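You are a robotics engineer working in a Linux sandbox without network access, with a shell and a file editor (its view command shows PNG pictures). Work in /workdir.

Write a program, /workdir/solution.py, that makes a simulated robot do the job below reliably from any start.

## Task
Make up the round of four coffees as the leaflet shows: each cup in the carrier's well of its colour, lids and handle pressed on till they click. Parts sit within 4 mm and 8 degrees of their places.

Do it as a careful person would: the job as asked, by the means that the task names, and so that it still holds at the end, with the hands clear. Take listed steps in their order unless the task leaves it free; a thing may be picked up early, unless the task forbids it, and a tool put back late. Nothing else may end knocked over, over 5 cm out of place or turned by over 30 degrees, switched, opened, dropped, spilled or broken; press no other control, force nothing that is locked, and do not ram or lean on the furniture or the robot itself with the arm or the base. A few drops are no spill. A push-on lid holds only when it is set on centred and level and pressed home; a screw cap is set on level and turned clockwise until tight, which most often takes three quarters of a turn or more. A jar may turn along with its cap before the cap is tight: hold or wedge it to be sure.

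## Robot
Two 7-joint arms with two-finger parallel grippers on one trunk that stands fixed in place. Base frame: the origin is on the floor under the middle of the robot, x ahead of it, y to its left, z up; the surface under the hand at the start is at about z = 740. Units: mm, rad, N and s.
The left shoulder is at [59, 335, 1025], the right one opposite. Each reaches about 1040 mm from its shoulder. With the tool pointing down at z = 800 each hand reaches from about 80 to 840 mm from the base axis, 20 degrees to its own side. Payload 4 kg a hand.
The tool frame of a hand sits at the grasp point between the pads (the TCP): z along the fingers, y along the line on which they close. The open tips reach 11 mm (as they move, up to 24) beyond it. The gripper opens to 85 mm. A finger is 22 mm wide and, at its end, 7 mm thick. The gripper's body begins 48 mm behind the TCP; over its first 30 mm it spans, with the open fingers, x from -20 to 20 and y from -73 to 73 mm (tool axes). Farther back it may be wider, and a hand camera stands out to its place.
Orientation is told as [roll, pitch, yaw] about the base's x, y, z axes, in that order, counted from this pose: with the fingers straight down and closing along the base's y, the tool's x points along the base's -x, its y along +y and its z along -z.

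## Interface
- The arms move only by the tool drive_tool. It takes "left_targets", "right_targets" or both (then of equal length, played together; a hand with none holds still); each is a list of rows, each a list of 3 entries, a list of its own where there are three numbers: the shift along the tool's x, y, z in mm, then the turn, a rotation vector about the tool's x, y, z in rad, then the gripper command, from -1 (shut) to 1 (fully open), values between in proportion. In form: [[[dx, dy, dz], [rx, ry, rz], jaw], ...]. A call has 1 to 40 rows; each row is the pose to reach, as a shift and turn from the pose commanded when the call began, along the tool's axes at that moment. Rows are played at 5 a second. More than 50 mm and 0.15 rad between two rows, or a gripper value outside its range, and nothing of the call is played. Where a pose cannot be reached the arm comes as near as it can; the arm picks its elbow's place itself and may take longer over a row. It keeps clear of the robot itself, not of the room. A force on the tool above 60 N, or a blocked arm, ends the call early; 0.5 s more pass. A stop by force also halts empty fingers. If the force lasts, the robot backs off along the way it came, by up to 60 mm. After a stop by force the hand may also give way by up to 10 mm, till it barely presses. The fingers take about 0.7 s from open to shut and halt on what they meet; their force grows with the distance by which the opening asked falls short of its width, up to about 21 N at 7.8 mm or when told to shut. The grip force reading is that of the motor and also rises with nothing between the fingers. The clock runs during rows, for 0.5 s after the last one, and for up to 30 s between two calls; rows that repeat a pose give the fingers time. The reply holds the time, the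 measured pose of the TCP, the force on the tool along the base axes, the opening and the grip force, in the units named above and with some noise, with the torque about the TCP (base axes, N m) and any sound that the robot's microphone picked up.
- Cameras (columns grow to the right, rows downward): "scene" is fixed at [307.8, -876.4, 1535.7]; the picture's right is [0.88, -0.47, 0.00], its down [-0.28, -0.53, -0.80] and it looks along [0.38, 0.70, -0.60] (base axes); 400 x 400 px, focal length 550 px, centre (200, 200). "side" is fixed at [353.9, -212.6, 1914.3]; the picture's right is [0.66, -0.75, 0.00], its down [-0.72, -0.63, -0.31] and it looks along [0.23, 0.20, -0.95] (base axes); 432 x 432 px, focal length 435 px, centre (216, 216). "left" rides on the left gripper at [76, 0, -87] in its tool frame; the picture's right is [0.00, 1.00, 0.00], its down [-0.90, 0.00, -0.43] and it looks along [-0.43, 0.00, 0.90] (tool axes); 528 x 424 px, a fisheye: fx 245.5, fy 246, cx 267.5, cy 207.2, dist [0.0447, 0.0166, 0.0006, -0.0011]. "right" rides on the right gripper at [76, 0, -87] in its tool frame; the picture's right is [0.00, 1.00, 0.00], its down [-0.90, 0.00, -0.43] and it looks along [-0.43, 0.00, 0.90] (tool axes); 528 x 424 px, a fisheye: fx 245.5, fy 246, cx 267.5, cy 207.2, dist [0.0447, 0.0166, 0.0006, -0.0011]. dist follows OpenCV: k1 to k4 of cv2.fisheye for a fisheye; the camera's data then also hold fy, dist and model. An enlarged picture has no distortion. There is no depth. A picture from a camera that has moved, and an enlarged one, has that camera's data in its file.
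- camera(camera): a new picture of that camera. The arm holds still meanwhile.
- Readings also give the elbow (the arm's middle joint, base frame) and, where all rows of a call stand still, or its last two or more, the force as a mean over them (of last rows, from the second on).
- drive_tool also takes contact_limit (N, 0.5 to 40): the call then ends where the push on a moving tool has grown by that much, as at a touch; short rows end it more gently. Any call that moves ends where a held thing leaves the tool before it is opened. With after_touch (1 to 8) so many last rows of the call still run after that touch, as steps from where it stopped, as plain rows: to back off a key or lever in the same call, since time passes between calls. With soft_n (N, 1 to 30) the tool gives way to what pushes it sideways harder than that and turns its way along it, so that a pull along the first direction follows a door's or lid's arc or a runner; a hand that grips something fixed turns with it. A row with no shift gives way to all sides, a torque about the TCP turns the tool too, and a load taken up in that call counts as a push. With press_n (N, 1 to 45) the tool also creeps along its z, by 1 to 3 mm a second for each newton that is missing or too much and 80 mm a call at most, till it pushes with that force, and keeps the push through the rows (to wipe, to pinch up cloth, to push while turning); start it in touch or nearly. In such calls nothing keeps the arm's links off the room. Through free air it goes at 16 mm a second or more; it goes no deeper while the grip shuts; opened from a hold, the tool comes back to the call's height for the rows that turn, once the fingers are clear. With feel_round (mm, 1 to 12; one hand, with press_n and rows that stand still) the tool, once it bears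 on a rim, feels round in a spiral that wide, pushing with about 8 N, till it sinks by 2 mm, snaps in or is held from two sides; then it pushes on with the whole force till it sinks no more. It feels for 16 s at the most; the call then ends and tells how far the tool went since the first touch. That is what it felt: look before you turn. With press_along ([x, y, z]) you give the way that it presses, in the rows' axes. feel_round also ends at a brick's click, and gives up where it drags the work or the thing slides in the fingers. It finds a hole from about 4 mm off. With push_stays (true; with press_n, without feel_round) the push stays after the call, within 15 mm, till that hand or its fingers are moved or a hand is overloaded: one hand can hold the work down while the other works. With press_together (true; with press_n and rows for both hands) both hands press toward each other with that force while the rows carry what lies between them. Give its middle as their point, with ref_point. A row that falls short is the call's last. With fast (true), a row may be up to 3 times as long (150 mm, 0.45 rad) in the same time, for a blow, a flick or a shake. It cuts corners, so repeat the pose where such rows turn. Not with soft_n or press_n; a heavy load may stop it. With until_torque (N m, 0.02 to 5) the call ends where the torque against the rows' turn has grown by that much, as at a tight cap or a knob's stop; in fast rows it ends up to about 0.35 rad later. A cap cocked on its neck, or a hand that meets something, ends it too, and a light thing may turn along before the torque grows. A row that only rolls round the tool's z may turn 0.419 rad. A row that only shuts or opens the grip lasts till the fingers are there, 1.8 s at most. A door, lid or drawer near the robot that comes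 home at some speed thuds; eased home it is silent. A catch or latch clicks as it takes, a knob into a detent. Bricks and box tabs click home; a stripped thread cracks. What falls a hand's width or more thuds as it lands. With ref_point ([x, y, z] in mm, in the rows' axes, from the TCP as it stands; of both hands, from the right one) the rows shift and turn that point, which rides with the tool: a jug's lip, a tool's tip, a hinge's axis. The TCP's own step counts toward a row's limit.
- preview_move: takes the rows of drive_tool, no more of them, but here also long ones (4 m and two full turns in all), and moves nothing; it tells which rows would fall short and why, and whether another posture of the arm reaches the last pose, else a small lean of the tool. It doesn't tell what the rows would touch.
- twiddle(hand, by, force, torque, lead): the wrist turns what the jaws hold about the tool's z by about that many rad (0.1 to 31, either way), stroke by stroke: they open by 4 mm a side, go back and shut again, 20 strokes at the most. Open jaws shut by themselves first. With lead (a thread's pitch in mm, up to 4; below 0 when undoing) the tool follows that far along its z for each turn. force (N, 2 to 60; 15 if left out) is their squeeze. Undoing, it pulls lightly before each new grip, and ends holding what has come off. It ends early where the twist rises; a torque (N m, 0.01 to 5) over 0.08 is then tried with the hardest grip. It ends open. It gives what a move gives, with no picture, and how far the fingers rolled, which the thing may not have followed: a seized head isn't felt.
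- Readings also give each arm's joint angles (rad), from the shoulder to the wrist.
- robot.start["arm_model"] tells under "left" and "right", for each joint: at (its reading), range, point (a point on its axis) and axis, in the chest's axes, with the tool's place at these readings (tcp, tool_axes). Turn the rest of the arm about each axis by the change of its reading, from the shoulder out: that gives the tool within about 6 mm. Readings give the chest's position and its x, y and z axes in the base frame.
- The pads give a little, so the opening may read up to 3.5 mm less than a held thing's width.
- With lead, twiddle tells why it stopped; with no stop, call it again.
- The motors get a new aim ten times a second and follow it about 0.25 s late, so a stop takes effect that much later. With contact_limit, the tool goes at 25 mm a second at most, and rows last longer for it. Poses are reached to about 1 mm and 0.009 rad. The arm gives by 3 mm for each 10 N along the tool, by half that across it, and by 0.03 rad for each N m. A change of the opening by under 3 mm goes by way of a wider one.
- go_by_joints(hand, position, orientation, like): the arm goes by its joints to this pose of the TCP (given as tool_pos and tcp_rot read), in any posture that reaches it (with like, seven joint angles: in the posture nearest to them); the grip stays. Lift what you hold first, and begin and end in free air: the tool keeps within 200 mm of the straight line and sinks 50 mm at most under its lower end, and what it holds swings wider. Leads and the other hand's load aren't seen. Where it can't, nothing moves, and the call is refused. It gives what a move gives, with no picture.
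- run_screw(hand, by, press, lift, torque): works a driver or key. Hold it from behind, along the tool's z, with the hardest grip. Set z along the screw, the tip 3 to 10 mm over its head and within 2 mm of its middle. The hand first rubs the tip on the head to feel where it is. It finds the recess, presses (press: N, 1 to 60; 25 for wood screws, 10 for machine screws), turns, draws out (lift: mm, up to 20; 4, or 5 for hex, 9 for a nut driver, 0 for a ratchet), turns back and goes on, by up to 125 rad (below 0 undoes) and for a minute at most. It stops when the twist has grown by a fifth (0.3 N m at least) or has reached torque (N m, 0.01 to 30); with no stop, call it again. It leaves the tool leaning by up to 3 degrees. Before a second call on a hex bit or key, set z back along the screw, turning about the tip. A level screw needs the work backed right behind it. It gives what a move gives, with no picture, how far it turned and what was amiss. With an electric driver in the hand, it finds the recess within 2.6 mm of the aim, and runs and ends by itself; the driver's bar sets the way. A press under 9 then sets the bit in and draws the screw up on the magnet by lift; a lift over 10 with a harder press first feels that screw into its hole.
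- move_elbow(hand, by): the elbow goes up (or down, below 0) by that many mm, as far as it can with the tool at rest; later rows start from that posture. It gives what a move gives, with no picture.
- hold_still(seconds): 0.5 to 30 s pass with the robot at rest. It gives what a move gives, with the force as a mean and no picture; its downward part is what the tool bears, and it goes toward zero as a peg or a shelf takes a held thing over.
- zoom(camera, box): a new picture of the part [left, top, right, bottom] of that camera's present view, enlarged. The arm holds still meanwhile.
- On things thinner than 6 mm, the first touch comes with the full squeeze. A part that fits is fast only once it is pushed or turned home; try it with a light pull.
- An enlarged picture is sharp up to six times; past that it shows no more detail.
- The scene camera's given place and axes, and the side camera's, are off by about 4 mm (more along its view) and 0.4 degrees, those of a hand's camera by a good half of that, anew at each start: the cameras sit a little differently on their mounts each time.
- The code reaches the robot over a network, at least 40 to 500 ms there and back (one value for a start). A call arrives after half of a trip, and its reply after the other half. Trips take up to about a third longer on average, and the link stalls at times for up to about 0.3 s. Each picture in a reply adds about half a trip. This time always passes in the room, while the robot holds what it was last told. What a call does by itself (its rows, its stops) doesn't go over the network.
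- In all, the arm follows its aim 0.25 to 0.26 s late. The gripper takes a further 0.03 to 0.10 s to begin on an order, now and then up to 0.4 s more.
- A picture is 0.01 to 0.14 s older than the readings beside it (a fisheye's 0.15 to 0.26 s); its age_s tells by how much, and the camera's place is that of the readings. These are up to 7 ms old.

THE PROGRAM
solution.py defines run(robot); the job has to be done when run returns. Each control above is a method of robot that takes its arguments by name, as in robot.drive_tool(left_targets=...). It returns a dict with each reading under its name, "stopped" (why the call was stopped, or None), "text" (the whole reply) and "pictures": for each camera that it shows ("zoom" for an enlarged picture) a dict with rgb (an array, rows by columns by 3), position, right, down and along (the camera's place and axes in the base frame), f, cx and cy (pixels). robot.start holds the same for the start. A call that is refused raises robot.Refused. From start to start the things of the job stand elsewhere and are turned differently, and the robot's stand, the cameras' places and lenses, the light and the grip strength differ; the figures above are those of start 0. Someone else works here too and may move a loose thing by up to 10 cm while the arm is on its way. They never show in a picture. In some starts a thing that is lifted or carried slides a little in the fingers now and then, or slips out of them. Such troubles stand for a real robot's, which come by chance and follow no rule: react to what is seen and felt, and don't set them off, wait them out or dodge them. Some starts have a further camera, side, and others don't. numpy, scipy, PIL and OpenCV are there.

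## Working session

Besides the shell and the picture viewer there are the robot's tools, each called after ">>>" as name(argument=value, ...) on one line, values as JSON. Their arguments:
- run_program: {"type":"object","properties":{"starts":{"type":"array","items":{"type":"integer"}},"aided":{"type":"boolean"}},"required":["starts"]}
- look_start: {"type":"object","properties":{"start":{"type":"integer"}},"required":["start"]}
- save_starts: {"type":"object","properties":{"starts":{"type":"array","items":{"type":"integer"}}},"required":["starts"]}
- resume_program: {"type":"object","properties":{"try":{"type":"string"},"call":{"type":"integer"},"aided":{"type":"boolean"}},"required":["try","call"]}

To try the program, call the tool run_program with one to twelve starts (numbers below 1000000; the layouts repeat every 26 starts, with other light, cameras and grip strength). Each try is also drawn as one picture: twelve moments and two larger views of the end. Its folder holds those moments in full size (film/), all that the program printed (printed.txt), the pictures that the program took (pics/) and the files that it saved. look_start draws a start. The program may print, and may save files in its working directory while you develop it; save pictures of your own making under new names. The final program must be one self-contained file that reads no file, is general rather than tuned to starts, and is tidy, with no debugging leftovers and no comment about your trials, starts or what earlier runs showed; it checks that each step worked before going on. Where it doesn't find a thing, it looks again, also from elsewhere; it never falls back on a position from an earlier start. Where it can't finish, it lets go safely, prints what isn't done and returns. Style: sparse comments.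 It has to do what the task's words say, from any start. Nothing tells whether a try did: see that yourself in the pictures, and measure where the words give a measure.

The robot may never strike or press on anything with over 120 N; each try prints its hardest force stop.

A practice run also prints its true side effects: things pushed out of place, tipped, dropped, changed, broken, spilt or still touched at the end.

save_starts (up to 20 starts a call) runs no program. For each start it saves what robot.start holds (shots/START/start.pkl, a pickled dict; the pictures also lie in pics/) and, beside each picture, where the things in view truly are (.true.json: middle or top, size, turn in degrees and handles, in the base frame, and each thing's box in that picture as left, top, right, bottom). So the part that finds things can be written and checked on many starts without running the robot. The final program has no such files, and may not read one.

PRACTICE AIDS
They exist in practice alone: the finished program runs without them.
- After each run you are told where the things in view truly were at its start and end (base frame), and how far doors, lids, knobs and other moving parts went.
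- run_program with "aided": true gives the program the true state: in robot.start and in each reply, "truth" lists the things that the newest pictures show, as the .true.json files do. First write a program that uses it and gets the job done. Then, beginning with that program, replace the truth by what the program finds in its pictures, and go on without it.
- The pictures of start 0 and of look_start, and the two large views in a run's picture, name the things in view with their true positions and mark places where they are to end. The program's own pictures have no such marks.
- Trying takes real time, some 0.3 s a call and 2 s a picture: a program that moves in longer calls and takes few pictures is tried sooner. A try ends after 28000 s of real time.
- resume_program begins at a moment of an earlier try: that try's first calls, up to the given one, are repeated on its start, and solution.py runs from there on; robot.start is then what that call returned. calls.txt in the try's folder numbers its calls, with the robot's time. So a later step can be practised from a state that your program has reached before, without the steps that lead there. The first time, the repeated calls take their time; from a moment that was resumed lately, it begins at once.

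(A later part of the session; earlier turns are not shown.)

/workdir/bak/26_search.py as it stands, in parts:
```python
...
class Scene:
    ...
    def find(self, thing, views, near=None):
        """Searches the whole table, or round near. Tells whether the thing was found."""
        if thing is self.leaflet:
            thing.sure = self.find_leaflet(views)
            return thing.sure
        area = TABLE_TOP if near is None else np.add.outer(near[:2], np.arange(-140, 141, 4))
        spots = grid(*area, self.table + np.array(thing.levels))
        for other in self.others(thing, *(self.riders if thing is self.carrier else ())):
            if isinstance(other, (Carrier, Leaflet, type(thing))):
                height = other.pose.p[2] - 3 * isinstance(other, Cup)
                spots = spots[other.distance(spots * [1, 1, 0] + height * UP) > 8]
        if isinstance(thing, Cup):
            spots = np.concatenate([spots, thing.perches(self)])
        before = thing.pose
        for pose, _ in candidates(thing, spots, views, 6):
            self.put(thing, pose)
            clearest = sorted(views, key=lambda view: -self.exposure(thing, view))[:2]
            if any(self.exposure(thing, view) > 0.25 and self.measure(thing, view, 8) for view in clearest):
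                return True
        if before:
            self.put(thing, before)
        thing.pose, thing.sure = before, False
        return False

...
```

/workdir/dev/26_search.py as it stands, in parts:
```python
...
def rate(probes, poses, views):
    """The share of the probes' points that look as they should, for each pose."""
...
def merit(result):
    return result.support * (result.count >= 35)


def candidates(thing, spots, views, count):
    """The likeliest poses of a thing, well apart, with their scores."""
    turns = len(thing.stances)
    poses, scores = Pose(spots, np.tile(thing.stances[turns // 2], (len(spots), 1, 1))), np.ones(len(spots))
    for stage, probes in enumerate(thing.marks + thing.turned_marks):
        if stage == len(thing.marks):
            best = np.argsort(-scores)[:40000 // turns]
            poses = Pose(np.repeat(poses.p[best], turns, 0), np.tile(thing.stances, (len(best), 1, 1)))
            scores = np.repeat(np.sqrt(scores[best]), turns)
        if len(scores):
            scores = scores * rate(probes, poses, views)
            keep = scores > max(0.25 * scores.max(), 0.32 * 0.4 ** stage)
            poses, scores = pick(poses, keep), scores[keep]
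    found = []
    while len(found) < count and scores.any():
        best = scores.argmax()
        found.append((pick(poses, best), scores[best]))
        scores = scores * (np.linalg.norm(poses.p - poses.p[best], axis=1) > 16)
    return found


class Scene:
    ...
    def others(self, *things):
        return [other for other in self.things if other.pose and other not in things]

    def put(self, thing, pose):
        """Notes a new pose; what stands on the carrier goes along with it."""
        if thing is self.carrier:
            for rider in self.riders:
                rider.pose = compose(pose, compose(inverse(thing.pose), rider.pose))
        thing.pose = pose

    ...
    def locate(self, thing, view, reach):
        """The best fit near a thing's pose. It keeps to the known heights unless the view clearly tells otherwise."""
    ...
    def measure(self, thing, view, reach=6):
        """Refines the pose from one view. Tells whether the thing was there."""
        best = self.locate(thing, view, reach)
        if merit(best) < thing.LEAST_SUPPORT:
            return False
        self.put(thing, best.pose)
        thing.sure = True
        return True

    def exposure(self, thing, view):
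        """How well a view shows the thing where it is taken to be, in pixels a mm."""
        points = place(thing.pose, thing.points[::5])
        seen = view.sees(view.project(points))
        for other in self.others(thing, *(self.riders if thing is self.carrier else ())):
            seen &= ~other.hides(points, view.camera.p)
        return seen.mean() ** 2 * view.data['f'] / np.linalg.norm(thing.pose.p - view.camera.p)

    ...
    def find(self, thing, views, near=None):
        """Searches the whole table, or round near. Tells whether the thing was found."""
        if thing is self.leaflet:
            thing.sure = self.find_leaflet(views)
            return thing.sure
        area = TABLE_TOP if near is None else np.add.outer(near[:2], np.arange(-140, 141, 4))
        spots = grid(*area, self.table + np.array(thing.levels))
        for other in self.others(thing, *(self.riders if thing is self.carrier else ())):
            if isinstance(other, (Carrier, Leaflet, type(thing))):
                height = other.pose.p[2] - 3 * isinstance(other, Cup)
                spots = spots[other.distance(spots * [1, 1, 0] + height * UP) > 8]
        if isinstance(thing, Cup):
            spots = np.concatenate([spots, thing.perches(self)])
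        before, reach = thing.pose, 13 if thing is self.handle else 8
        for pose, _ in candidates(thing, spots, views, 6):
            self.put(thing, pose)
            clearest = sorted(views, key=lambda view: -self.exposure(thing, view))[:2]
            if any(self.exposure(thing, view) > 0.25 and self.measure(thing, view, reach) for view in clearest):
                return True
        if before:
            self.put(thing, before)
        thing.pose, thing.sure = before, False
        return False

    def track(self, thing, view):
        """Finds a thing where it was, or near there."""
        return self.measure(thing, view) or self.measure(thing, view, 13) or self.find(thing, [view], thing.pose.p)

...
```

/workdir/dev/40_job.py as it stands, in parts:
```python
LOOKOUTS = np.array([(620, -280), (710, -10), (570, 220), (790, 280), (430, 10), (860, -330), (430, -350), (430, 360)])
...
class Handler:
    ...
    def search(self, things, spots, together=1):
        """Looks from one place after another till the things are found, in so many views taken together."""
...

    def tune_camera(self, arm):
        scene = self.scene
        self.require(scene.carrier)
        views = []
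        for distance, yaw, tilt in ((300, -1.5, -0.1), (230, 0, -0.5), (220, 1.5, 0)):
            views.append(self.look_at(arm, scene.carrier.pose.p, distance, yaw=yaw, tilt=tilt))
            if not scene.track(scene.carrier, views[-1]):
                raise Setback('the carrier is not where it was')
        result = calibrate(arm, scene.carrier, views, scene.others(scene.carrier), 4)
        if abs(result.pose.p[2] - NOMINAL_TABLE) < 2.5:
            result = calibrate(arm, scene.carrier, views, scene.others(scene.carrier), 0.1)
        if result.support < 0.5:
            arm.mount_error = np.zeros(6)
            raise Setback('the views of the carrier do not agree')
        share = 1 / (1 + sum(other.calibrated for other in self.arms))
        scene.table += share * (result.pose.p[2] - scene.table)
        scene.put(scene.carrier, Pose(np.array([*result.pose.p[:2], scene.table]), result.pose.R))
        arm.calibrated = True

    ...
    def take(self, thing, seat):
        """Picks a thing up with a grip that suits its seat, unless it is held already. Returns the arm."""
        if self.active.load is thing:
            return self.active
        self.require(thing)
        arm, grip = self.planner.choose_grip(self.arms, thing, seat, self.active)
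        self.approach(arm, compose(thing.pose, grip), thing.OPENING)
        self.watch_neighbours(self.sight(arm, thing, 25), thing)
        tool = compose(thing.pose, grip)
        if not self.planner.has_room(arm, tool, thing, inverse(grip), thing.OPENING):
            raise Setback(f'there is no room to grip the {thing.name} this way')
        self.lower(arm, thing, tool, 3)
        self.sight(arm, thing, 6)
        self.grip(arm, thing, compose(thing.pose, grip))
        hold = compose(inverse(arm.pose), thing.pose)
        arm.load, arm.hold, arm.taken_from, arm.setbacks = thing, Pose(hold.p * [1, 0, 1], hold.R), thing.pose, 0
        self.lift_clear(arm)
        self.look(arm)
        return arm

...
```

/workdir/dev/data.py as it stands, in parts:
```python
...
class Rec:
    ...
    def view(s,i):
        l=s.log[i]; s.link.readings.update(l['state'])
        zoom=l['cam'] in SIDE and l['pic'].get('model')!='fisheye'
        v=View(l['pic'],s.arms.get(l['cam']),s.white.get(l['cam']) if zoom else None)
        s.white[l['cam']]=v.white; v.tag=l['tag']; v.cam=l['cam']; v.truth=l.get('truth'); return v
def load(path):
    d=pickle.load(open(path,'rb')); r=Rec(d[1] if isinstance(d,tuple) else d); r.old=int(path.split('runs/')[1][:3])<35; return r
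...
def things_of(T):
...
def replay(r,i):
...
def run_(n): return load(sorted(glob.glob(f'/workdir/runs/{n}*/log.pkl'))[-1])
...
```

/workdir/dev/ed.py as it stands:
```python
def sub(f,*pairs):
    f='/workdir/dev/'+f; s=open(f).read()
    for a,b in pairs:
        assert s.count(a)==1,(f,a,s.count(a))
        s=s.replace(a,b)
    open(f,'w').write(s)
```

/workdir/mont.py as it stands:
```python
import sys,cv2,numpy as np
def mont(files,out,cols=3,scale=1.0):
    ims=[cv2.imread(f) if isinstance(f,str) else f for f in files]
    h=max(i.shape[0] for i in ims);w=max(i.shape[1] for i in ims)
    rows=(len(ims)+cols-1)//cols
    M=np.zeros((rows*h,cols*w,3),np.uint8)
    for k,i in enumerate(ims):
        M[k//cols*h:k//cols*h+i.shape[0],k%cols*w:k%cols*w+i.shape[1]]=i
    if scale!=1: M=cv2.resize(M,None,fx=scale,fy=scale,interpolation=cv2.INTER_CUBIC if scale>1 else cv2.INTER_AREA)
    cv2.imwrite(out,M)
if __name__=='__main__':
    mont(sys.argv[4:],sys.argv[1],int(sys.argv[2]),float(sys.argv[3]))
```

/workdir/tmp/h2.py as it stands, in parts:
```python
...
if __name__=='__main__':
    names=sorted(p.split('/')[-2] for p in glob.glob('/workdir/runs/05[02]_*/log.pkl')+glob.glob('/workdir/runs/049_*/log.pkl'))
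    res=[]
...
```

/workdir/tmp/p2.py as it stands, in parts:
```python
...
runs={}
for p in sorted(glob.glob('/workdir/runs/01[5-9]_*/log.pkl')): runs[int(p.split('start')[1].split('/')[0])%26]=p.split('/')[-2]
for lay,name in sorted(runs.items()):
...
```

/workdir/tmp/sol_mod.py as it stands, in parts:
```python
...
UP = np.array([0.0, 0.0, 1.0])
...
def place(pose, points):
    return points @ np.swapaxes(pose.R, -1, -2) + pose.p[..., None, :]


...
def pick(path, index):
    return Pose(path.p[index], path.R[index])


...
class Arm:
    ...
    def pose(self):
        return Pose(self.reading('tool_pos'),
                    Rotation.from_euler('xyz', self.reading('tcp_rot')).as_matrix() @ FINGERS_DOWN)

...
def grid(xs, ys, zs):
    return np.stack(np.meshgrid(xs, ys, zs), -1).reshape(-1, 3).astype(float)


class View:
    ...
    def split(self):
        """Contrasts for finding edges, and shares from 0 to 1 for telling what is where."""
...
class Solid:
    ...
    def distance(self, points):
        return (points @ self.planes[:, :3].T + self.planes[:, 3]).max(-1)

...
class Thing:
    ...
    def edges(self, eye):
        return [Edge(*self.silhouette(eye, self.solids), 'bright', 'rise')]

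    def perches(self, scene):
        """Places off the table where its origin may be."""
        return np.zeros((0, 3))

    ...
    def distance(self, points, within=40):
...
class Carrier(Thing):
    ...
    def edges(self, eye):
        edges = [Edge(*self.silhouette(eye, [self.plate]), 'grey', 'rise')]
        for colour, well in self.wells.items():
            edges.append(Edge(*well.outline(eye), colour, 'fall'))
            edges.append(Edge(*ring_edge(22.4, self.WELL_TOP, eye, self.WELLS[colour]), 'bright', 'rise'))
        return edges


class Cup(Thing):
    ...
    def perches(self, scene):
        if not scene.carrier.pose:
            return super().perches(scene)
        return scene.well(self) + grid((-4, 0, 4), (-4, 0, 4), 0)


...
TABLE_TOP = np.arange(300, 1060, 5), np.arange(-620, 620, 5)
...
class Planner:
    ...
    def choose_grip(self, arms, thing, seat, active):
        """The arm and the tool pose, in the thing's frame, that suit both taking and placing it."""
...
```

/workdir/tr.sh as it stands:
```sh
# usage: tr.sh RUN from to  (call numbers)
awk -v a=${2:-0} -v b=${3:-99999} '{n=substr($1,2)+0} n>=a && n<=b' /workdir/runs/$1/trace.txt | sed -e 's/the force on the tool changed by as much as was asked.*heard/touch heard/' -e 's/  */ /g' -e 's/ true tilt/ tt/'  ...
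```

```bash
cd /workdir && python3 - <<'EOF'
import pickle,numpy as np
R=pickle.load(open('tmp/h2.pkl','rb'))
for n in ('handle','lid'):
    for ok in (True,False):
        rows=[r for r in R if r[2]==n and r[9]==ok]
        print(n,ok,len(rows))
        for k,lab in ((4,'score'),(5,'score at fit'),(6,'merit')):
            print('   ',lab,np.quantile([r[k] for r in rows],[0,.02,.05,.1,.25,.5,.75,.9,.98,1]).round(2))
    print('false accepted:')
    for r in R:
        if r[2]==n and not r[9] and r[6]>=.55: print('   ',*r)
    print('true rejected:')
    for r in R:
        if r[2]==n and r[9] and r[6]<.62 and r[3]==0: print('   ',*r)
EOF
```

```text
handle True 116
    score [0.17 0.26 0.35 0.42 0.68 0.76 0.79 0.82 0.84 0.85]
    score at fit [0.19 0.28 0.37 0.55 0.77 0.83 0.89 0.91 0.93 0.93]
    merit [0.45 0.56 0.6  0.62 0.79 0.86 0.95 0.97 0.99 0.99]
handle False 791
    score [0.1  0.16 0.22 0.26 0.3  0.36 0.48 0.58 0.68 0.75]
    score at fit [0.   0.   0.01 0.02 0.1  0.21 0.32 0.46 0.61 0.82]
    merit [0.   0.   0.11 0.17 0.22 0.28 0.38 0.5  0.61 0.73]
false accepted:
    052_start25 1 handle 3 0.36 0.26 0.61 137 0.38 False 3 [759.0, 235.0, 748.0]
    052_start25 21 handle 0 0.46 0.23 0.73 74 0.45 False 40 [663.0, 234.0, 747.0]
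    052_start25 21 handle 1 0.41 0.01 0.71 35 0.3 False 40 [754.0, 260.0, 747.0]
    052_start25 41 handle 0 0.53 0.08 0.58 43 0.54 False -3 [573.0, 264.0, 747.0]
    052_start24 1 handle 3 0.33 0.06 0.55 145 0.41 False 3 [512.0, 205.0, 748.0]
    052_start21 36 handle 1 0.46 0.02 0.56 130 0.63 False 40 [655.0, 131.0, 748.0]
    052_start20 26 handle 3 0.4 0.31 0.57 132 0.75 False 40 [649.0, 325.0, 748.0]
    052_start20 41 handle 3 0.23 0.2 0.55 37 0.47 False 40 [766.0, 159.0, 748.0]
    052_start20 56 handle 3 0.15 0.14 0.59 53 0.47 False -4 [604.0, -222.0, 748.0]
    052_start20 56 handle 4 0.15 0.22 0.68 37 0.4 False 19 [506.0, -156.0, 748.0]
    052_start20 56 handle 5 0.15 0.19 0.57 72 0.53 False 10 [602.0, -243.0, 748.0]
    050_start82 1 handle 1 0.44 0.04 0.73 52 0.32 False 8 [558.0, 84.0, 748.0]
    050_start82 11 handle 3 0.54 0.0 0.62 78 0.56 False -6 [602.0, 84.0, 748.0]
    050_start82 21 handle 0 0.71 0.4 0.58 83 0.87 False 0 [717.0, 89.0, 748.0]
    050_start82 56 handle 1 0.61 0.53 0.64 108 0.44 False -3 [514.0, 84.0, 748.0]
    050_start82 56 handle 5 0.43 0.24 0.72 128 0.58 False 40 [635.0, 111.0, 748.0]
    050_start82 61 handle 4 0.34 0.21 0.68 36 0.28 False -10 [922.0, -271.0, 748.0]
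    050_start71 1 handle 3 0.34 0.23 0.59 92 0.3 False 39 [1038.0, -107.0, 748.0]
    050_start68 36 handle 5 0.29 0.01 0.57 139 0.58 False 40 [608.0, 230.0, 748.0]
    050_start65 16 handle 1 0.62 0.78 0.58 125 0.61 False 3 [538.0, 274.0, 748.0]
    050_start64 16 handle 4 0.48 0.07 0.61 59 0.36 False 28 [1032.0, 249.0, 748.0]
    050_start64 26 handle 3 0.31 0.27 0.61 97 0.46 False 0 [670.0, 316.0, 748.0]
    050_start64 51 handle 3 0.39 0.0 0.56 72 0.55 False 40 [537.0, 171.0, 748.0]
    050_start62 0 handle 5 0.25 0.39 0.66 143 0.33 False -4 [712.0, 220.0, 748.0]
    050_start62 46 handle 2 0.25 0.08 0.66 41 0.33 False 40 [1031.0, -319.0, 748.0]
    050_start61 1 handle 3 0.47 0.01 0.65 54 0.26 False 18 [552.0, 92.0, 748.0]
    050_start61 11 handle 3 0.5 0.2 0.7 107 0.38 False 29 [654.0, 157.0, 748.0]
    050_start61 46 handle 2 0.34 0.34 0.56 133 0.43 False 40 [719.0, 82.0, 748.0]
    050_start61 51 handle 0 0.56 0.47 0.57 111 0.51 False 40 [658.0, 118.0, 748.0]
    050_start61 51 handle 2 0.56 0.21 0.58 132 0.48 False 40 [718.0, 85.0, 748.0]
    050_start61 51 handle 5 0.51 0.01 0.57 155 0.7 False 40 [597.0, 120.0, 748.0]
    050_start61 61 handle 1 0.53 0.27 0.6 41 0.43 False -7 [923.0, -240.0, 748.0]
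    050_start61 61 handle 4 0.45 0.26 0.6 41 0.37 False -7 [923.0, -240.0, 748.0]
    049_start69 26 handle 5 0.35 0.22 0.64 118 0.28 False -8 [517.0, 234.0, 748.0]
    049_start69 56 handle 1 0.23 0.26 0.61 82 0.34 False 40 [717.0, 230.0, 748.0]
    049_start69 56 handle 5 0.19 0.25 0.59 53 0.33 False 40 [679.0, 228.0, 748.0]
    049_start63 1 handle 4 0.3 0.19 0.58 158 0.51 False 2 [762.0, 183.0, 748.0]
    049_start56 71 handle 4 0.38 0.09 0.55 106 0.41 False 33 [595.0, 104.0, 748.0]
    049_start55 16 handle 5 0.38 0.07 0.6 67 0.38 False 21 [706.0, 86.0, 748.0]
    049_start53 16 handle 3 0.38 0.02 0.59 85 0.77 False 40 [561.0, 144.0, 748.0]
    049_start52 0 handle 5 0.26 0.04 0.63 138 0.39 False -10 [728.0, 176.0, 748.0]
    049_start52 1 handle 1 0.39 0.16 0.56 136 0.52 False -11 [724.0, 176.0, 748.0]
    049_start52 1 handle 2 0.39 0.18 0.56 114 0.32 False -9 [692.0, 177.0, 748.0]
    049_start52 36 handle 4 0.28 0.22 0.61 93 0.34 False 40 [708.0, 180.0, 748.0]
    049_start52 36 handle 5 0.26 0.23 0.56 121 0.39 False 40 [734.0, 180.0, 748.0]
    049_start45 36 handle 1 0.43 0.22 0.55 116 0.57 False 40 [515.0, 282.0, 748.0]
    049_start45 36 handle 3 0.38 0.45 0.65 118 0.65 False 40 [519.0, 319.0, 748.0]
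true rejected:
    052_start48 36 handle 0 0.76 0.92 0.56 127 0.79 True 40 [547.0, -247.0, 748.0]
    052_start20 56 handle 0 0.25 0.56 0.55 89 0.71 True 40 [620.0, -177.0, 748.0]
    050_start82 26 handle 0 0.76 0.83 0.59 139 0.74 True 40 [507.0, -246.0, 748.0]
    050_start82 51 handle 0 0.78 0.93 0.61 157 0.99 True 40 [506.0, -245.0, 748.0]
    050_start66 56 handle 0 0.69 0.87 0.61 161 0.79 True 40 [434.0, -219.0, 748.0]
    050_start64 56 handle 0 0.85 0.73 0.6 174 1.13 True 40 [648.0, -218.0, 748.0]
    049_start55 36 handle 0 0.78 0.85 0.6 163 0.83 True 40 [454.0, -222.0, 748.0]
lid True 228
    score [0.26 0.34 0.35 0.36 0.42 0.63 0.89 0.91 0.92 0.93]
    score at fit [0.03 0.21 0.52 0.74 0.85 0.88 0.9  0.91 0.92 0.93]
    merit [0.25 0.68 0.74 0.76 0.78 0.82 0.96 1.   1.   1.  ]
lid False 360
    score [0.24 0.28 0.3  0.34 0.38 0.44 0.5  0.57 0.72 0.82]
    score at fit [0.   0.01 0.02 0.05 0.17 0.29 0.4  0.5  0.6  0.69]
    merit [0.   0.   0.   0.07 0.14 0.22 0.29 0.36 0.41 0.55]
false accepted:
    049_start55 0 lid 3 0.39 0.22 0.55 48 0.31 False -1 [542.0, -89.0, 748.0]
true rejected:
```

```bash
cd /workdir && python3 - <<'EOF'
import pickle,numpy as np
R=pickle.load(open('tmp/h2.pkl','rb'))
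for r in R:
    if r[2]=='handle' and r[9] and r[5]<.7: print('   ',*r)
T=[r for r in R if r[2]=='handle' and r[9]]; F=[r for r in R if r[2]=='handle' and not r[9]]
for w in (.3,.5,1):
    t=np.array([r[6]+w*r[5] for r in T]); f=np.array([r[6]+w*r[5] for r in F])
    print(w,np.sort(t)[:16].round(2),np.sort(f)[-8:].round(2))
EOF
```

```text
    052_start48 2 handle 0 0.68 0.25 0.9 97 0.31 True 40 [549.0, -258.0, 748.0]
    052_start20 0 handle 0 0.7 0.53 0.87 177 0.62 True 40 [619.0, -180.0, 748.0]
    052_start20 56 handle 0 0.25 0.56 0.55 89 0.71 True 40 [620.0, -177.0, 748.0]
    052_start20 61 handle 1 0.61 0.37 0.96 107 1.17 True 40 [620.0, -178.0, 748.0]
    052_start20 61 handle 4 0.43 0.37 0.96 107 1.28 True 40 [620.0, -178.0, 748.0]
    050_start82 41 handle 0 0.17 0.19 0.62 69 0.31 True 40 [506.0, -247.0, 748.0]
    050_start82 61 handle 3 0.36 0.68 0.45 153 1.14 True 40 [502.0, -257.0, 748.0]
    050_start70 36 handle 0 0.6 0.64 0.63 162 0.72 True 40 [420.0, -106.0, 748.0]
    050_start70 61 handle 0 0.63 0.37 0.93 115 1.13 True 40 [427.0, -94.0, 748.0]
    050_start70 61 handle 2 0.41 0.37 0.93 115 1.31 True 40 [427.0, -94.0, 748.0]
    050_start64 0 handle 0 0.7 0.62 0.86 182 0.63 True 33 [647.0, -219.0, 748.0]
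    050_start64 2 handle 0 0.57 0.26 0.97 78 0.26 True 31 [653.0, -220.0, 748.0]
    050_start62 61 handle 0 0.55 0.37 0.75 118 1.15 True 40 [504.0, -94.0, 748.0]
    050_start62 61 handle 4 0.34 0.37 0.75 118 1.27 True 40 [504.0, -94.0, 748.0]
    049_start58 0 handle 0 0.79 0.63 0.87 174 0.59 True 40 [539.0, -125.0, 748.0]
    049_start56 76 handle 0 0.55 0.34 0.96 116 1.18 True 40 [447.0, -78.0, 748.0]
    049_start56 76 handle 1 0.38 0.34 0.96 116 1.3 True 40 [447.0, -78.0, 748.0]
0.3 [0.65 0.68 0.72 0.82 0.82 0.82 0.84 0.84 0.84 0.86 0.86 0.86 0.87 0.87
 0.89 0.91] [0.75 0.76 0.78 0.78 0.79 0.8  0.8  0.81]
0.5 [0.72 0.79 0.83 0.94 0.94 0.95 0.96 1.   1.   1.   1.02 1.02 1.02 1.04
 1.04 1.08] [0.84 0.84 0.84 0.84 0.86 0.88 0.9  0.97]
1 [0.81 1.11 1.12 1.12 1.13 1.15 1.23 1.27 1.3  1.3  1.3  1.3  1.33 1.33
 1.33 1.4 ] [1.05 1.05 1.1  1.14 1.17 1.2  1.25 1.36]
```

```bash
cd /workdir && export PYTHONPATH=dev:tmp:$PYTHONPATH OMP_NUM_THREADS=1 OPENBLAS_NUM_THREADS=1 && cat dev/ed.py && cp -r dev bak/dev_052 && python3 - <<'EOF'
from ed import sub
sub('dev/26_search.py',
('''def candidates(thing, spots, views, count):''','''def likeness(thing, view):
    return np.prod([rate(probes, pick(thing.pose, None), [view]) for probes in thing.turned_marks])


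def candidates(thing, spots, views, count):'''),
('''        """Refines the pose from one view. Tells whether the thing was there."""
        best = self.locate(thing, view, reach)
        if merit(best) < thing.LEAST_SUPPORT:
            return False
        self.put(thing, best.pose)
        thing.sure = True
        return True
''','''        """Refines the pose from one view. Tells how well it fits, or 0 if the thing was not there."""
        best = self.locate(thing, view, reach)
        if merit(best) < thing.LEAST_SUPPORT:
            return 0
        self.put(thing, best.pose)
        thing.sure = True
        return merit(best)

    def confirm(self, thing, view):
        """Measures a thing in a new place. A handle's outline alone may fit any two straight edges."""
        if self.exposure(thing, view) < 0.25:
            return False
        if thing is not self.handle:
            return self.measure(thing, view, 8)
        return self.measure(thing, view, 13) + 0.5 * likeness(thing, view) > 0.92
'''),
('''        before, reach = thing.pose, 13 if thing is self.handle else 8
''','''        before = thing.pose
'''),
('''            if any(self.exposure(thing, view) > 0.25 and self.measure(thing, view, reach) for view in clearest):
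''','''            if any(self.confirm(thing, view) for view in clearest):
'''))
sub('dev/40_job.py',
('''    def tune_camera(self, arm):''','''    def review(self):
        """Seeks anew all that is thought to lie on the table round the carrier."""
        loose = self.scene.others(self.scene.carrier, *self.scene.riders)
        for thing in loose:
            thing.sure = False
        self.search(loose, LOOKOUTS, 3)

    def tune_camera(self, arm):'''),
('''        arm, grip = self.planner.choose_grip(self.arms, thing, seat, self.active)
''','''        try:
            arm, grip = self.planner.choose_grip(self.arms, thing, seat, self.active)
        except Setback:
            self.planner.grudges.append((thing, thing.pose))
            self.review()
            raise
'''))
EOF
cat > tmp/h3.py <<'EOF'
from data import *
r=run_('052_start24'); sc,a,v=replay(r,47); print(sc.track(sc.handle,v),sc.handle.pose.p,sc.handle.sure)
EOF
python3 tmp/h3.py; sed -i 's#01\[5-9\]_\*/log.pkl#0[14-5][025-9]_*/log.pkl#' tmp/p2.py; grep -n "glob" tmp/p2.py; time python3 tmp/p2.py 0 0 0
```

```text
def sub(f,*pairs):
    f='/workdir/dev/'+f; s=open(f).read()
    for a,b in pairs:
        assert s.count(a)==1,(f,a,s.count(a))
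        s=s.replace(a,b)
    open(f,'w').write(s)
True [ 666.94 -110.39  748.03] True
6:for p in sorted(glob.glob('/workdir/runs/0[14-5][025-9]_*/log.pkl')): runs[int(p.split('start')[1].split('/')[0])%26]=p.split('/')[-2]
19:        global act,bad,tot
0 [672.   1.] l17 l17 l0 l0 | r34 r0 r9 r0 | r32 5s
1 [647. -42.] l0 r9 r9 l9 | r26 r0 r0 r9 | r32 8s
2 [598.   7.] l0 l9 l0 l0 | r9 r9 r0 r0 | r32 5s
3 [689. -89.] r17 r9 r0 l17 | r0 r0 r9 r9 | r32 5s
4 [631. -36.] l9 l17 l0 l0 | r0 r0 r0 r9 | r32 8s
5 [534. -96.] l0 l0 l0 l9 | r0 r0 r9 r0 | r32 5s
6 [665.  11.] l26 r9 l0 l0 | r43 r0 r0 r9 | r32 7s
7 [622.  -8.] l0 l9 r0 r9 | r26 r0 r0 r0 | r32 5s
8 [634. -56.] l9 r0 l0 l0 | r9 l9 r0 r0 | r32 6s
9 [ 597. -109.] l9 l17 l0 l0 | r0 r0 r9 r0 | r32 4s
10 [526.  40.] l0 l0 l0 l0 | r17 r0 r9 r0 | r32 8s
11 [605.   7.] l9 l0 l0 l0 | r17 r9 r0 r0 | r38 4s
12 [414. -53.] l0 l9 l0 l0 | r26 r0 r0 r0 | r38 4s
13 [ 695. -132.] l26 r9 l9 r0 | r0 r0 r0 r9 | r32 7s
14 [446. -59.] l0 l17 l9 l4 | r26 r0 r0 r0 | r32 5s
15 [637. -31.] l0 l6 l0 l17 | r9 r0 r0 r9 | r32 4s
16 [632.   2.] l0 l9 l0 r9 | r0 r0 r0 l0 | r32 5s
17 [487.  55.] l9 l0 l6 l0 | r17 l9 l0 l9 | r32 5s
18 [642. -20.] l0 l9 l0 r0 | r0 r0 r0 r9 | r32 5s
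19 [495. 137.] l9 l0 l0 l0 | r34 r9 r0 r0 | r32 4s
20 [662. -25.] r9 r0 r17 l0 | l26 r0 r0 l9 | r32 4s
21 [651. -43.] l17 l0 r9 l0 | r9 r0 r0 r9 | r32 4s
22 [499. -57.] l9 l0 l0 l0 | r0 r0 r0 r0 | r32 5s
23 [585. -26.] l0 l9 l17 l0 | r9 r9 r17 r0 | r32 4s
24 [630. -18.] l0 l0 l9 l9 | r0 r0 r0 l0 | r32 4s
25 [683.  79.] l9 l9 l0 l0 | r17 r17 r17 l17 | r32 4s
bad 0 of 234Traceback (most recent call last):
  File "<stdin>", line 2, in <module>
  File "/workdir/dev/ed.py", line 2, in sub
    f='/workdir/dev/'+f; s=open(f).read()
                           ~~~~^^^
FileNotFoundError: [Errno 2] No such file or directory: '/workdir/dev/dev/26_search.py'

real	2m21.292s
user	1m54.596s
sys	0m1.295s
```

```bash
cd /workdir && export PYTHONPATH=dev:tmp:$PYTHONPATH OMP_NUM_THREADS=1 OPENBLAS_NUM_THREADS=1 && python3 - <<'EOF'
from ed import sub
sub('26_search.py',
('''def candidates(thing, spots, views, count):''','''def likeness(thing, view):
    return np.prod([rate(probes, pick(thing.pose, None), [view]) for probes in thing.turned_marks])


def candidates(thing, spots, views, count):'''),
('''        """Refines the pose from one view. Tells whether the thing was there."""
        best = self.locate(thing, view, reach)
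        if merit(best) < thing.LEAST_SUPPORT:
            return False
        self.put(thing, best.pose)
        thing.sure = True
        return True
''','''        """Refines the pose from one view. Tells how well it fits, or 0 if the thing was not there."""
        best = self.locate(thing, view, reach)
        if merit(best) < thing.LEAST_SUPPORT:
            return 0
        self.put(thing, best.pose)
        thing.sure = True
        return merit(best)

    def confirm(self, thing, view):
        """Measures a thing in a new place. The handle's outline alone may fit other straight edges."""
        if self.exposure(thing, view) < 0.25:
            return False
        if thing is not self.handle:
            return self.measure(thing, view, 8)
        return self.measure(thing, view, 13) + 0.5 * likeness(thing, view) > 0.92
'''),
('''        before, reach = thing.pose, 13 if thing is self.handle else 8
''','''        before = thing.pose
'''),
('''            if any(self.exposure(thing, view) > 0.25 and self.measure(thing, view, reach) for view in clearest):
''','''            if any(self.confirm(thing, view) for view in clearest):
'''))
sub('40_job.py',
('''    def tune_camera(self, arm):''','''    def review(self):
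        """Seeks anew all that is thought to be on the table round the carrier."""
        loose = self.scene.others(self.scene.carrier, *self.scene.riders)
        for thing in loose:
            thing.sure = False
        self.search(loose, LOOKOUTS, 3)

    def tune_camera(self, arm):'''),
('''        arm, grip = self.planner.choose_grip(self.arms, thing, seat, self.active)
''','''        try:
            arm, grip = self.planner.choose_grip(self.arms, thing, seat, self.active)
        except Setback:
            self.planner.grudges.append((thing, thing.pose))
            self.review()
            raise
'''))
EOF
cat > tmp/h3.py <<'EOF'
from data import *
r=run_('052_start24'); sc,a,v=replay(r,47); print(sc.track(sc.handle,v),sc.handle.pose.p,sc.handle.sure)
# initial survey on all recent runs
for p in sorted(glob.glob('/workdir/runs/05[02]_*/log.pkl')+glob.glob('/workdir/runs/049_*/log.pkl')):
    r=load(p); first=next(i for i,l in enumerate(r.log) if l['poses'][-1]); sc=replay(r,first)[0]; known=sc.handle.pose; sc.handle.pose=None
    for a in r.arms.values(): a.mount_error=np.zeros(6)
    vs=[r.view(i) for i in range(first-3,first)]
    ok=sc.find(sc.handle,vs); print(p.split('/')[-2][4:],first,ok,ok and np.linalg.norm(sc.handle.pose.p-known.p).round(1),end='; ',flush=True)
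EOF
python3 tmp/h3.py; time python3 tmp/p2.py 1 100 0
```

```text
False [ 567.98 -201.1   748.03] False
start45 3 True 0.0; start52 3 True 0.0; start53 3 True 0.0; start54 3 True 0.0; start55 3 True 0.0; start56 3 True 0.0; start57 3 True 0.0; start58 3 True 0.0; start63 3 True 0.0; start69 3 True 0.0; start59 3 True 0.0; start60 3 True 0.0; start61 3 True 0.0; start62 3 True 0.0; start64 3 True 0.0; start65 3 True 0.0; start66 3 True 0.0; start67 3 True 0.0; start68 3 True 0.0; start70 3 True 0.0; start71 3 True 0.0; start82 3 True 0.0; start20 3 True 0.0; start21 3 True 0.0; start24 3 True 0.0; start25 3 True 0.0; start48 3 True 0.0; start49 3 True 0.0; bad 0 of 234
real	1m57.779s
user	1m49.357s
sys	0m0.604s
```

```bash
cd /workdir && export PYTHONPATH=dev:tmp:$PYTHONPATH OMP_NUM_THREADS=1 OPENBLAS_NUM_THREADS=1 && cat > tmp/h4.py <<'EOF'
from data import *
def job(name):
    r=run_(name); out=[]
    for i in [0,1,2,*range(3+len(out)%3,36,3)]:
        sc,a,v=replay(r,i)
        if not sc.carrier.pose: sc=replay(r,9)[0]; a,v=replay(r,i)[1:]
        if not v.truth: continue
        T=things_of(v.truth)
        for thing in [*sc.cups,sc.carrier]:
            if thing in sc.riders or not thing.pose or (a.load and a.load.name==thing.name): continue
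            spots=grid(*TABLE_TOP,sc.table+np.array(thing.levels))
            for other in sc.others(thing,*(sc.riders if thing is sc.carrier else ())):
                if isinstance(other,(Carrier,Leaflet,type(thing))): spots=spots[other.distance(spots*[1,1,0]+(other.pose.p[2]-3*isinstance(other,Cup))*UP)>8]
            if isinstance(thing,Cup): spots=np.concatenate([spots,thing.perches(sc)])
            before=thing.pose
            for rank,(pose,score) in enumerate(candidates(thing,spots,[v],6)):
                sc.put(thing,pose); ex=sc.exposure(thing,v)
                if ex<=.25: continue
                b=sc.locate(thing,v,8)
                ok=any(t.name==thing.name and np.linalg.norm((t.pose.p-b.pose.p)[:2])<15 for t in T) or np.linalg.norm((before.p-b.pose.p)[:2])<15
                sc2=np.prod([rate(p,pick(b.pose,None),[v])[0] for p in (thing.turned_marks or thing.marks)])
                well=isinstance(thing,Cup) and np.linalg.norm(b.pose.p-sc.well(thing)).round()
                out.append((name,i,thing.name,rank,round(score,2),round(sc2,2),round(merit(b),2),b.count,round(ex,2),ok,well,b.pose.p.round().tolist()))
            sc.put(thing,before); thing.pose=before
    return out
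names=sorted(p.split('/')[-2] for p in glob.glob('/workdir/runs/05[02]_*/log.pkl')+glob.glob('/workdir/runs/049_*/log.pkl'))
res=[]
for n in names[::-1]:
    res+=job(n); pickle.dump(res,open('tmp/h4.pkl','wb')); print(n,len(res),flush=True)
EOF
time timeout 560 python3 tmp/h4.py | tail -1; python3 - <<'EOF'
import pickle,numpy as np
R=pickle.load(open('tmp/h4.pkl','rb'))
for n in ('cup','carrier'):
    for ok in (True,False):
        rows=[r for r in R if n in r[2] and r[9]==ok]
        print(n,ok,len(rows))
        for k,lab in ((4,'score'),(5,'score at fit'),(6,'merit')):
            if rows: print('   ',lab,np.quantile([r[k] for r in rows],[0,.02,.05,.1,.25,.5,.75,.9,.98,1]).round(2))
    print('false accepted:')
    for r in R:
        if n in r[2] and not r[9] and r[6]>=.41: print('   ',*r)
EOF
```

```text
050_start82 967
cup True 389
    score [0.12 0.14 0.16 0.18 0.23 0.39 0.6  0.72 0.81 0.82]
    score at fit [0.01 0.07 0.1  0.14 0.28 0.41 0.59 0.73 0.82 0.82]
    merit [0.   0.13 0.2  0.28 0.59 0.74 0.87 0.96 0.98 1.  ]
cup False 280
    score [0.04 0.1  0.11 0.13 0.17 0.22 0.28 0.35 0.66 0.74]
    score at fit [0.   0.01 0.01 0.03 0.12 0.19 0.27 0.39 0.56 0.64]
    merit [0.   0.   0.   0.   0.05 0.1  0.22 0.36 0.63 0.8 ]
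false accepted:
    052_start49 0 yellow cup 2 0.32 0.55 0.46 147 0.44 False 243.0 [516.0, 155.0, 811.0]
    052_start25 1 red cup 1 0.67 0.38 0.59 143 0.57 False 155.0 [646.0, 259.0, 793.0]
    052_start25 1 green cup 1 0.7 0.47 0.52 148 0.46 False 381.0 [619.0, 400.0, 793.0]
    052_start25 1 green cup 2 0.32 0.47 0.51 148 0.45 False 381.0 [619.0, 400.0, 793.0]
    052_start25 6 green cup 0 0.74 0.33 0.5 127 0.5 False 381.0 [623.0, 401.0, 794.0]
    052_start25 6 green cup 4 0.29 0.32 0.49 126 0.57 False 381.0 [623.0, 401.0, 794.0]
    052_start24 0 green cup 1 0.62 0.48 0.61 106 0.4 False 215.0 [617.0, 250.0, 794.0]
    052_start24 0 green cup 3 0.34 0.48 0.6 106 0.28 False 215.0 [618.0, 250.0, 794.0]
    052_start24 1 green cup 0 0.64 0.36 0.63 142 0.58 False 197.0 [611.0, 232.0, 794.0]
    052_start24 1 blue cup 0 0.64 0.38 0.59 140 0.59 False 308.0 [706.0, 233.0, 794.0]
    052_start24 12 green cup 0 0.34 0.17 0.8 41 0.35 False 206.0 [617.0, 241.0, 794.0]
    052_start24 12 green cup 4 0.22 0.17 0.77 41 0.38 False 206.0 [617.0, 241.0, 794.0]
    052_start24 15 green cup 0 0.52 0.16 0.67 55 0.35 False 210.0 [612.0, 245.0, 794.0]
    052_start24 15 green cup 3 0.24 0.16 0.67 55 0.38 False 210.0 [612.0, 245.0, 794.0]
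    052_start21 0 red cup 1 0.67 0.57 0.65 115 0.4 False 359.0 [589.0, 245.0, 794.0]
    052_start21 0 blue cup 3 0.25 0.29 0.44 147 0.46 False 276.0 [480.0, 112.0, 811.0]
    052_start21 1 green cup 0 0.6 0.3 0.44 145 0.54 False 295.0 [473.0, 220.0, 811.0]
    052_start21 1 yellow cup 1 0.54 0.48 0.46 147 0.49 False 330.0 [555.0, 340.0, 811.0]
    052_start21 1 yellow cup 4 0.21 0.48 0.45 147 0.5 False 330.0 [555.0, 340.0, 811.0]
    052_start21 12 blue cup 3 0.23 0.48 0.63 79 0.33 False 276.0 [482.0, 116.0, 810.0]
    050_start82 6 red cup 4 0.32 0.56 0.58 136 0.36 False 268.0 [453.0, 127.0, 811.0]
    050_start82 6 yellow cup 1 0.66 0.6 0.58 147 0.49 False 156.0 [478.0, 47.0, 811.0]
    050_start82 6 yellow cup 2 0.28 0.61 0.59 147 0.47 False 156.0 [478.0, 47.0, 811.0]
    050_start82 6 yellow cup 3 0.27 0.6 0.54 147 0.45 False 156.0 [478.0, 47.0, 811.0]
carrier True 148
    score [0.05 0.09 0.1  0.11 0.13 0.22 0.42 0.48 0.53 0.55]
    score at fit [0.13 0.17 0.21 0.24 0.4  0.62 0.81 0.91 0.92 0.92]
    merit [0.13 0.14 0.19 0.24 0.78 0.89 0.93 0.95 0.96 0.96]
carrier False 150
    score [0.02 0.03 0.04 0.07 0.09 0.11 0.14 0.17 0.22 0.31]
    score at fit [0.01 0.03 0.05 0.08 0.12 0.15 0.18 0.22 0.3  0.32]
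    merit [0.03 0.07 0.07 0.09 0.12 0.17 0.25 0.28 0.38 0.45]
false accepted:
    052_start49 33 carrier 5 0.07 0.15 0.42 371 0.55 False False [566.0, -20.0, 740.0]
    052_start48 21 carrier 4 0.13 0.13 0.42 321 0.31 False False [516.0, -75.0, 740.0]
    052_start24 33 carrier 4 0.05 0.16 0.45 339 0.45 False False [622.0, -1.0, 740.0]
real	9m20.030s
user	8m51.095s
sys	0m10.374s
```

```bash
cd /workdir && cat runs/049_*/trace.txt runs/05[02]_*/trace.txt | grep "measure.*carrier" | awk '{print $4, $6}' | sed 's#/.*##' | sort | uniq -c | head -14; W=160 sh tr.sh 052_start25 40 200 | grep -n -B12 -A8 "slipped" | head -120
```

```text
      1 True 0.25
      1 True 0.26
      1 True 0.29
      2 True 0.31
      2 True 0.32
      2 True 0.34
      3 True 0.35
      1 True 0.36
      2 True 0.37
      1 True 0.38
      2 True 0.39
      4 True 0.42
      1 True 0.44
      2 True 0.46
5-[44 72s] measure True sup 0.49/692 carrier (682.8 79.7 755.5) tilt 0.0 yaw -87.1 ERR (-0.2 0.7 0.5) tt 0 yaw -87.0
6-[44 72s] tuned sup 0.92 right (-0.2 -0.5 5.6) (0.0017 0.0033 0.0004) table (738.6) carrier (683.3 78.6 754.1) tilt 0.0 yaw -87.0 ERR (0.3 -0.4 -0.9) tt 0 yaw -8
7-[44 72s] == serve red cup cpu 9
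8-[46 77s] at right (470 -540 1080) yaw (157) tilt (0) j (-0.6 0.4 -0.2 1.3 0.1 1.5 0.0)
9-[48 82s] at left (652 237 846) yaw (124) tilt (9) j (-0.2 0.9 -0.6 1.3 0.4 1.0 0.6)
10-[50 83s] pic 9 left
11-[50 83s] measure True sup 0.71/126 red cup (650.7 240.3 782.6) tilt 0.0 ERR (-0.3 0.3 -2.4) tt 0 yaw -13.0
12-[50 83s] measure True sup 0.98/146 blue cup (508.4 137.6 765.6) tilt 0.0 ERR (-1.6 -0.4 -1.4) tt 0 yaw -162.0
13-[54 89s] pic 10 left
14-[54 89s] measure True sup 0.56/116 red cup (650.4 240.6 782.6) tilt 0.0 ERR (-0.6 0.6 -2.4) tt 0 yaw -13.0
15-[59 96s] jaw 0 -> 51.6 grip 27.3 (651.1 239.5 798.3) F (-0.4 -0.5 0.5)
16-[60 100s]  row 12 (left hand): the held thing left the tool; the commanded pose is now the measured one  (652.0 239.1 873.5) F (-0.2 -0.7 0.2) open 0.0
17:[60 100s] SETBACK the red cup slipped out
18-[62 102s] jaw 20.0 -> 19.9 grip 0.1 (652.0 239.2 873.4) F (0.5 0.4 -0.4)
19-[62 102s] == serve red cup cpu 10
20-[64 105s] at left (598 248 1025) yaw (171) tilt (14) j (-0.1 0.4 -0.4 1.4 0.2 1.0 -0.1)
21-[66 106s] pic 11 left
22-[66 106s] find red cup False 
23-[68 108s] at left (516 232 1025) yaw (167) tilt (14) j (-0.1 0.3 -0.4 1.7 0.1 1.0 -0.1)
24-[70 110s] pic 12 left
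25-[70 110s] measure False sup 0.00/93 red cup (775.0 130.0 765.6) tilt 0.0 ERR (123.0 -112.0 -19.4)!! tt 0 yaw 0.0
--
87-[143 210s] jaw 66.0 -> 65.5 grip 0.0 (734.3 33.6 793.5) F (0.1 -0.2 0.1)
88-[146 213s] pic 28 left
89-[146 213s] measure True sup 0.73/289 carrier (683.2 78.7 754.1) tilt 0.0 yaw -87.2 ERR (0.2 -0.3 -0.9) tt 0 yaw -87.0
90-[146 213s] measure True sup 0.89/111 green cup (731.7 35.5 772.1) tilt 0.0 ERR (-0.3 0.5 -1.9) tt 0 yaw 171.0
91-[146 213s] == serve blue cup cpu 17
92-[148 216s] at left (507 138 848) yaw (146) tilt (0) j (0.3 0.7 -0.2 1.7 0.2 0.9 0.0)
93-[150 218s] pic 29 left
94-[150 218s] measure True sup 0.80/130 blue cup (509.5 138.7 765.6) tilt 0.0 ERR (-0.5 0.7 -1.4) tt 0 yaw -162.0
95-[154 224s] pic 30 left
96-[154 224s] measure True sup 0.61/123 blue cup (509.3 138.7 765.6) tilt 0.0 ERR (-0.7 0.7 -1.4) tt 0 yaw -162.0
97-[160 231s] jaw 0 -> 50.1 grip 26.9 (509.1 138.4 780.2) F (-0.4 -0.4 -0.2)
98-[161 235s]  row 14 (left hand): the held thing left the tool; the commanded pose is now the measured one  (508.1 139.0 868.8) F (0.4 -1.3 0.4) open 0.2
99:[161 235s] SETBACK the blue cup slipped out
100-[163 237s] jaw 20.2 -> 20.5 grip 0.0 (508.3 138.9 869.0) F (0.5 0.0 -0.2)
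101-[163 237s] == serve blue cup cpu 18
102-[165 239s] at left (458 161 1025) yaw (156) tilt (14) j (0.2 0.2 -0.3 1.8 0.1 0.9 -0.0)
103-[167 241s] pic 31 left
104-[167 241s] find blue cup False 
105-[169 243s] at left (516 232 1025) yaw (167) tilt (14) j (0.1 0.2 -0.2 1.7 0.1 1.0 -0.0)
106-[171 244s] pic 32 left
107-[171 244s] find blue cup False 
```

```bash
cd /workdir && export PYTHONPATH=dev:tmp:$PYTHONPATH; W=140 sh tr.sh 052_start25 66 100 | head -40; echo ...; W=140 sh tr.sh 052_start25 166 200 | head -36; K=1.2 C="(0,0,528,424)" N=2 python3 tmp/v.py 052_start25:11,12,31,32
```

```text
[66 106s] pic 11 left
[66 106s] find red cup False 
[68 108s] at left (516 232 1025) yaw (167) tilt (14) j (-0.1 0.3 -0.4 1.7 0.1 1.0 -0.1)
[70 110s] pic 12 left
[70 110s] measure False sup 0.00/93 red cup (775.0 130.0 765.6) tilt 0.0 ERR (123.0 -112.0 -19.4)!! tt 0 yaw 0.0
[70 110s] find red cup False 
[72 112s] at left (735 284 1025) yaw (176) tilt (14) j (-0.1 0.8 -0.3 0.8 0.2 1.3 -0.1)
[74 114s] pic 13 left
[74 114s] find red cup False 
[76 117s] at left (375 356 1025) yaw (-176) tilt (14) j (-0.4 -0.1 -0.3 2.1 -0.1 0.9 0.1)
[78 119s] pic 14 left
[78 119s] measure True sup 0.79/113 red cup (654.9 241.2 782.6) tilt 0.0 ERR (2.9 -0.8 -2.4)!! tt 0 yaw 0.0
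[78 119s] find red cup True (654.9 241.2 809.6)
[80 123s] at left (656 240 850) yaw (124) tilt (9) j (-0.1 0.9 -0.4 1.3 0.3 1.0 0.7)
[82 125s] pic 15 left
[82 125s] measure True sup 0.60/125 red cup (651.8 243.1 782.6) tilt 0.0 ERR (-0.2 1.1 -2.4) tt 0 yaw 0.0
[82 125s] measure True sup 0.97/147 blue cup (508.1 137.8 765.6) tilt 0.0 ERR (-1.9 -0.2 -1.4) tt 0 yaw -162.0
[86 131s] pic 16 left
[86 131s] measure True sup 0.58/116 red cup (653.0 241.9 786.9) tilt 0.0 ERR (1.0 -0.1 1.9) tt 0 yaw 0.0
[89 136s] jaw 0 -> 49.4 grip 30.0 (653.9 240.8 802.4) F (-0.7 0.4 -0.3)
[92 140s] pic 17 left
[92 140s] hold sup 0.84/68 (-0.8 -0.4 -9.6) open 49.4 red cup (652.8 242.5 857.2) tilt 0.4 ERR (-0.2 0.5 -0.8) tt 0 yaw 0.0
[95 144s] at left (706 175 876) yaw (112) tilt (9) j (-0.0 1.0 -0.5 0.9 0.3 1.2 0.8)
[97 145s] pic 18 left
[97 145s] hold sup 0.93/68 (-0.6 -0.3 -10.0) open 49.4 red cup (705.2 179.2 859.7) tilt 0.3 ERR (0.2 0.2 -0.3) tt 0 yaw -11.0
[97 145s] measure True sup 0.89/671 carrier (683.2 78.8 754.1) tilt 0.0 yaw -86.9 ERR (0.2 -0.2 -0.9) tt 0 yaw -87.0
[97 145s] measure True sup 0.94/146 blue cup (507.3 138.3 765.6) tilt 0.0 ERR (-2.7 0.3 -1.4)!! tt 0 yaw -162.0
[99 148s] at left (727 125 876) yaw (112) tilt (9) j (0.1 1.1 -0.5 0.7 0.3 1.3 0.8)
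...
[167 241s] pic 31 left
[167 241s] find blue cup False 
[169 243s] at left (516 232 1025) yaw (167) tilt (14) j (0.1 0.2 -0.2 1.7 0.1 1.0 -0.0)
[171 244s] pic 32 left
[171 244s] find blue cup False 
[173 247s] at left (389 46 1025) yaw (139) tilt (14) j (0.4 0.2 -0.4 1.8 0.1 0.9 -0.1)
[175 248s] pic 33 left
[175 248s] measure True sup 0.70/128 blue cup (504.5 130.7 765.6) tilt 0.0 ERR (0.5 0.7 -1.4) tt 0 yaw -161.0
[175 248s] find blue cup True (504.5 130.7 792.6)
[177 253s] at left (504 131 848) yaw (-146) tilt (0) j (0.4 0.6 -0.0 1.7 0.0 0.9 -1.0)
[179 255s] pic 34 left
[179 255s] measure True sup 0.87/130 blue cup (503.2 130.2 765.6) tilt 0.0 ERR (-0.8 0.2 -1.4) tt 0 yaw -161.0
[179 255s] measure True sup 0.97/91 yellow cup (533.9 317.2 765.6) tilt 0.0 ERR (-1.1 1.2 -1.4) tt 0 yaw -163.0
[183 261s] pic 35 left
[183 261s] measure True sup 0.60/124 blue cup (502.9 130.1 765.6) tilt 0.0 ERR (-1.1 0.1 -1.4) tt 0 yaw -161.0
[185 265s] jaw 0 -> 51.2 grip 28.5 (503.5 129.7 780.8) F (0.3 -0.4 -0.3)
[188 270s] pic 36 left
[188 270s] hold sup 0.91/74 (1.1 -0.3 -13.9) open 51.2 blue cup (503.7 130.3 860.3) tilt 0.0 ERR (-0.3 0.3 0.3) tt 0 yaw -161.0
[190 272s] at left (589 91 872) yaw (-146) tilt (0) j (0.4 0.8 -0.0 1.2 0.0 1.1 -1.0)
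[192 274s] pic 37 left
[192 274s] hold sup 0.89/73 (1.0 -0.3 -13.8) open 51.2 blue cup (589.5 91.8 857.9) tilt 0.0 ERR (-0.5 -0.2 -0.1) tt 0 yaw -161.0
[192 274s] measure True sup 0.94/531 carrier (682.8 78.9 754.1) tilt 0.0 yaw -86.8 ERR (-0.2 -0.1 -0.9) tt 0 yaw -87.0
[192 274s] measure True sup 0.96/116 yellow cup (533.5 317.4 765.6) tilt 0.0 ERR (-1.5 1.4 -1.4)!! tt 0 yaw -163.0
[192 274s] measure True sup 0.84/87 lid (684.8 -103.0 746.4) tilt 0.0 ERR (-0.2 -1.0 -1.6) tt 0 yaw 104.0
[192 274s] measure True sup 0.75/85 lid (696.9 -189.5 746.4) tilt 0.0 ERR (-0.1 -1.5 -1.6) tt 0 yaw -77.0
[192 274s] seated red cup (725.3 128.7 772.1) tilt 0.0 ERR (-0.7 1.7 -1.9) tt 0 yaw -13.0 off well (-0.7 1.5 0.0)
[192 274s] seated green cup (732.6 34.2 772.1) tilt 0.0 ERR (0.6 -0.8 -1.9) tt 0 yaw 171.0 off well (1.5 -1.6 0.0)
[194 277s] at left (634 121 872) yaw (-146) tilt (0) j (0.3 0.9 -0.0 1.1 0.0 1.2 -1.0)
[198 283s] pic 38 left
[198 283s] hold sup 0.76/0 (1.0 -0.3 -13.8) open 51.2 blue cup (634.6 122.5 806.4) tilt 0.0 ERR (-0.4 0.5 0.4) tt 0 yaw -161.0
[198 283s] stayed True
```

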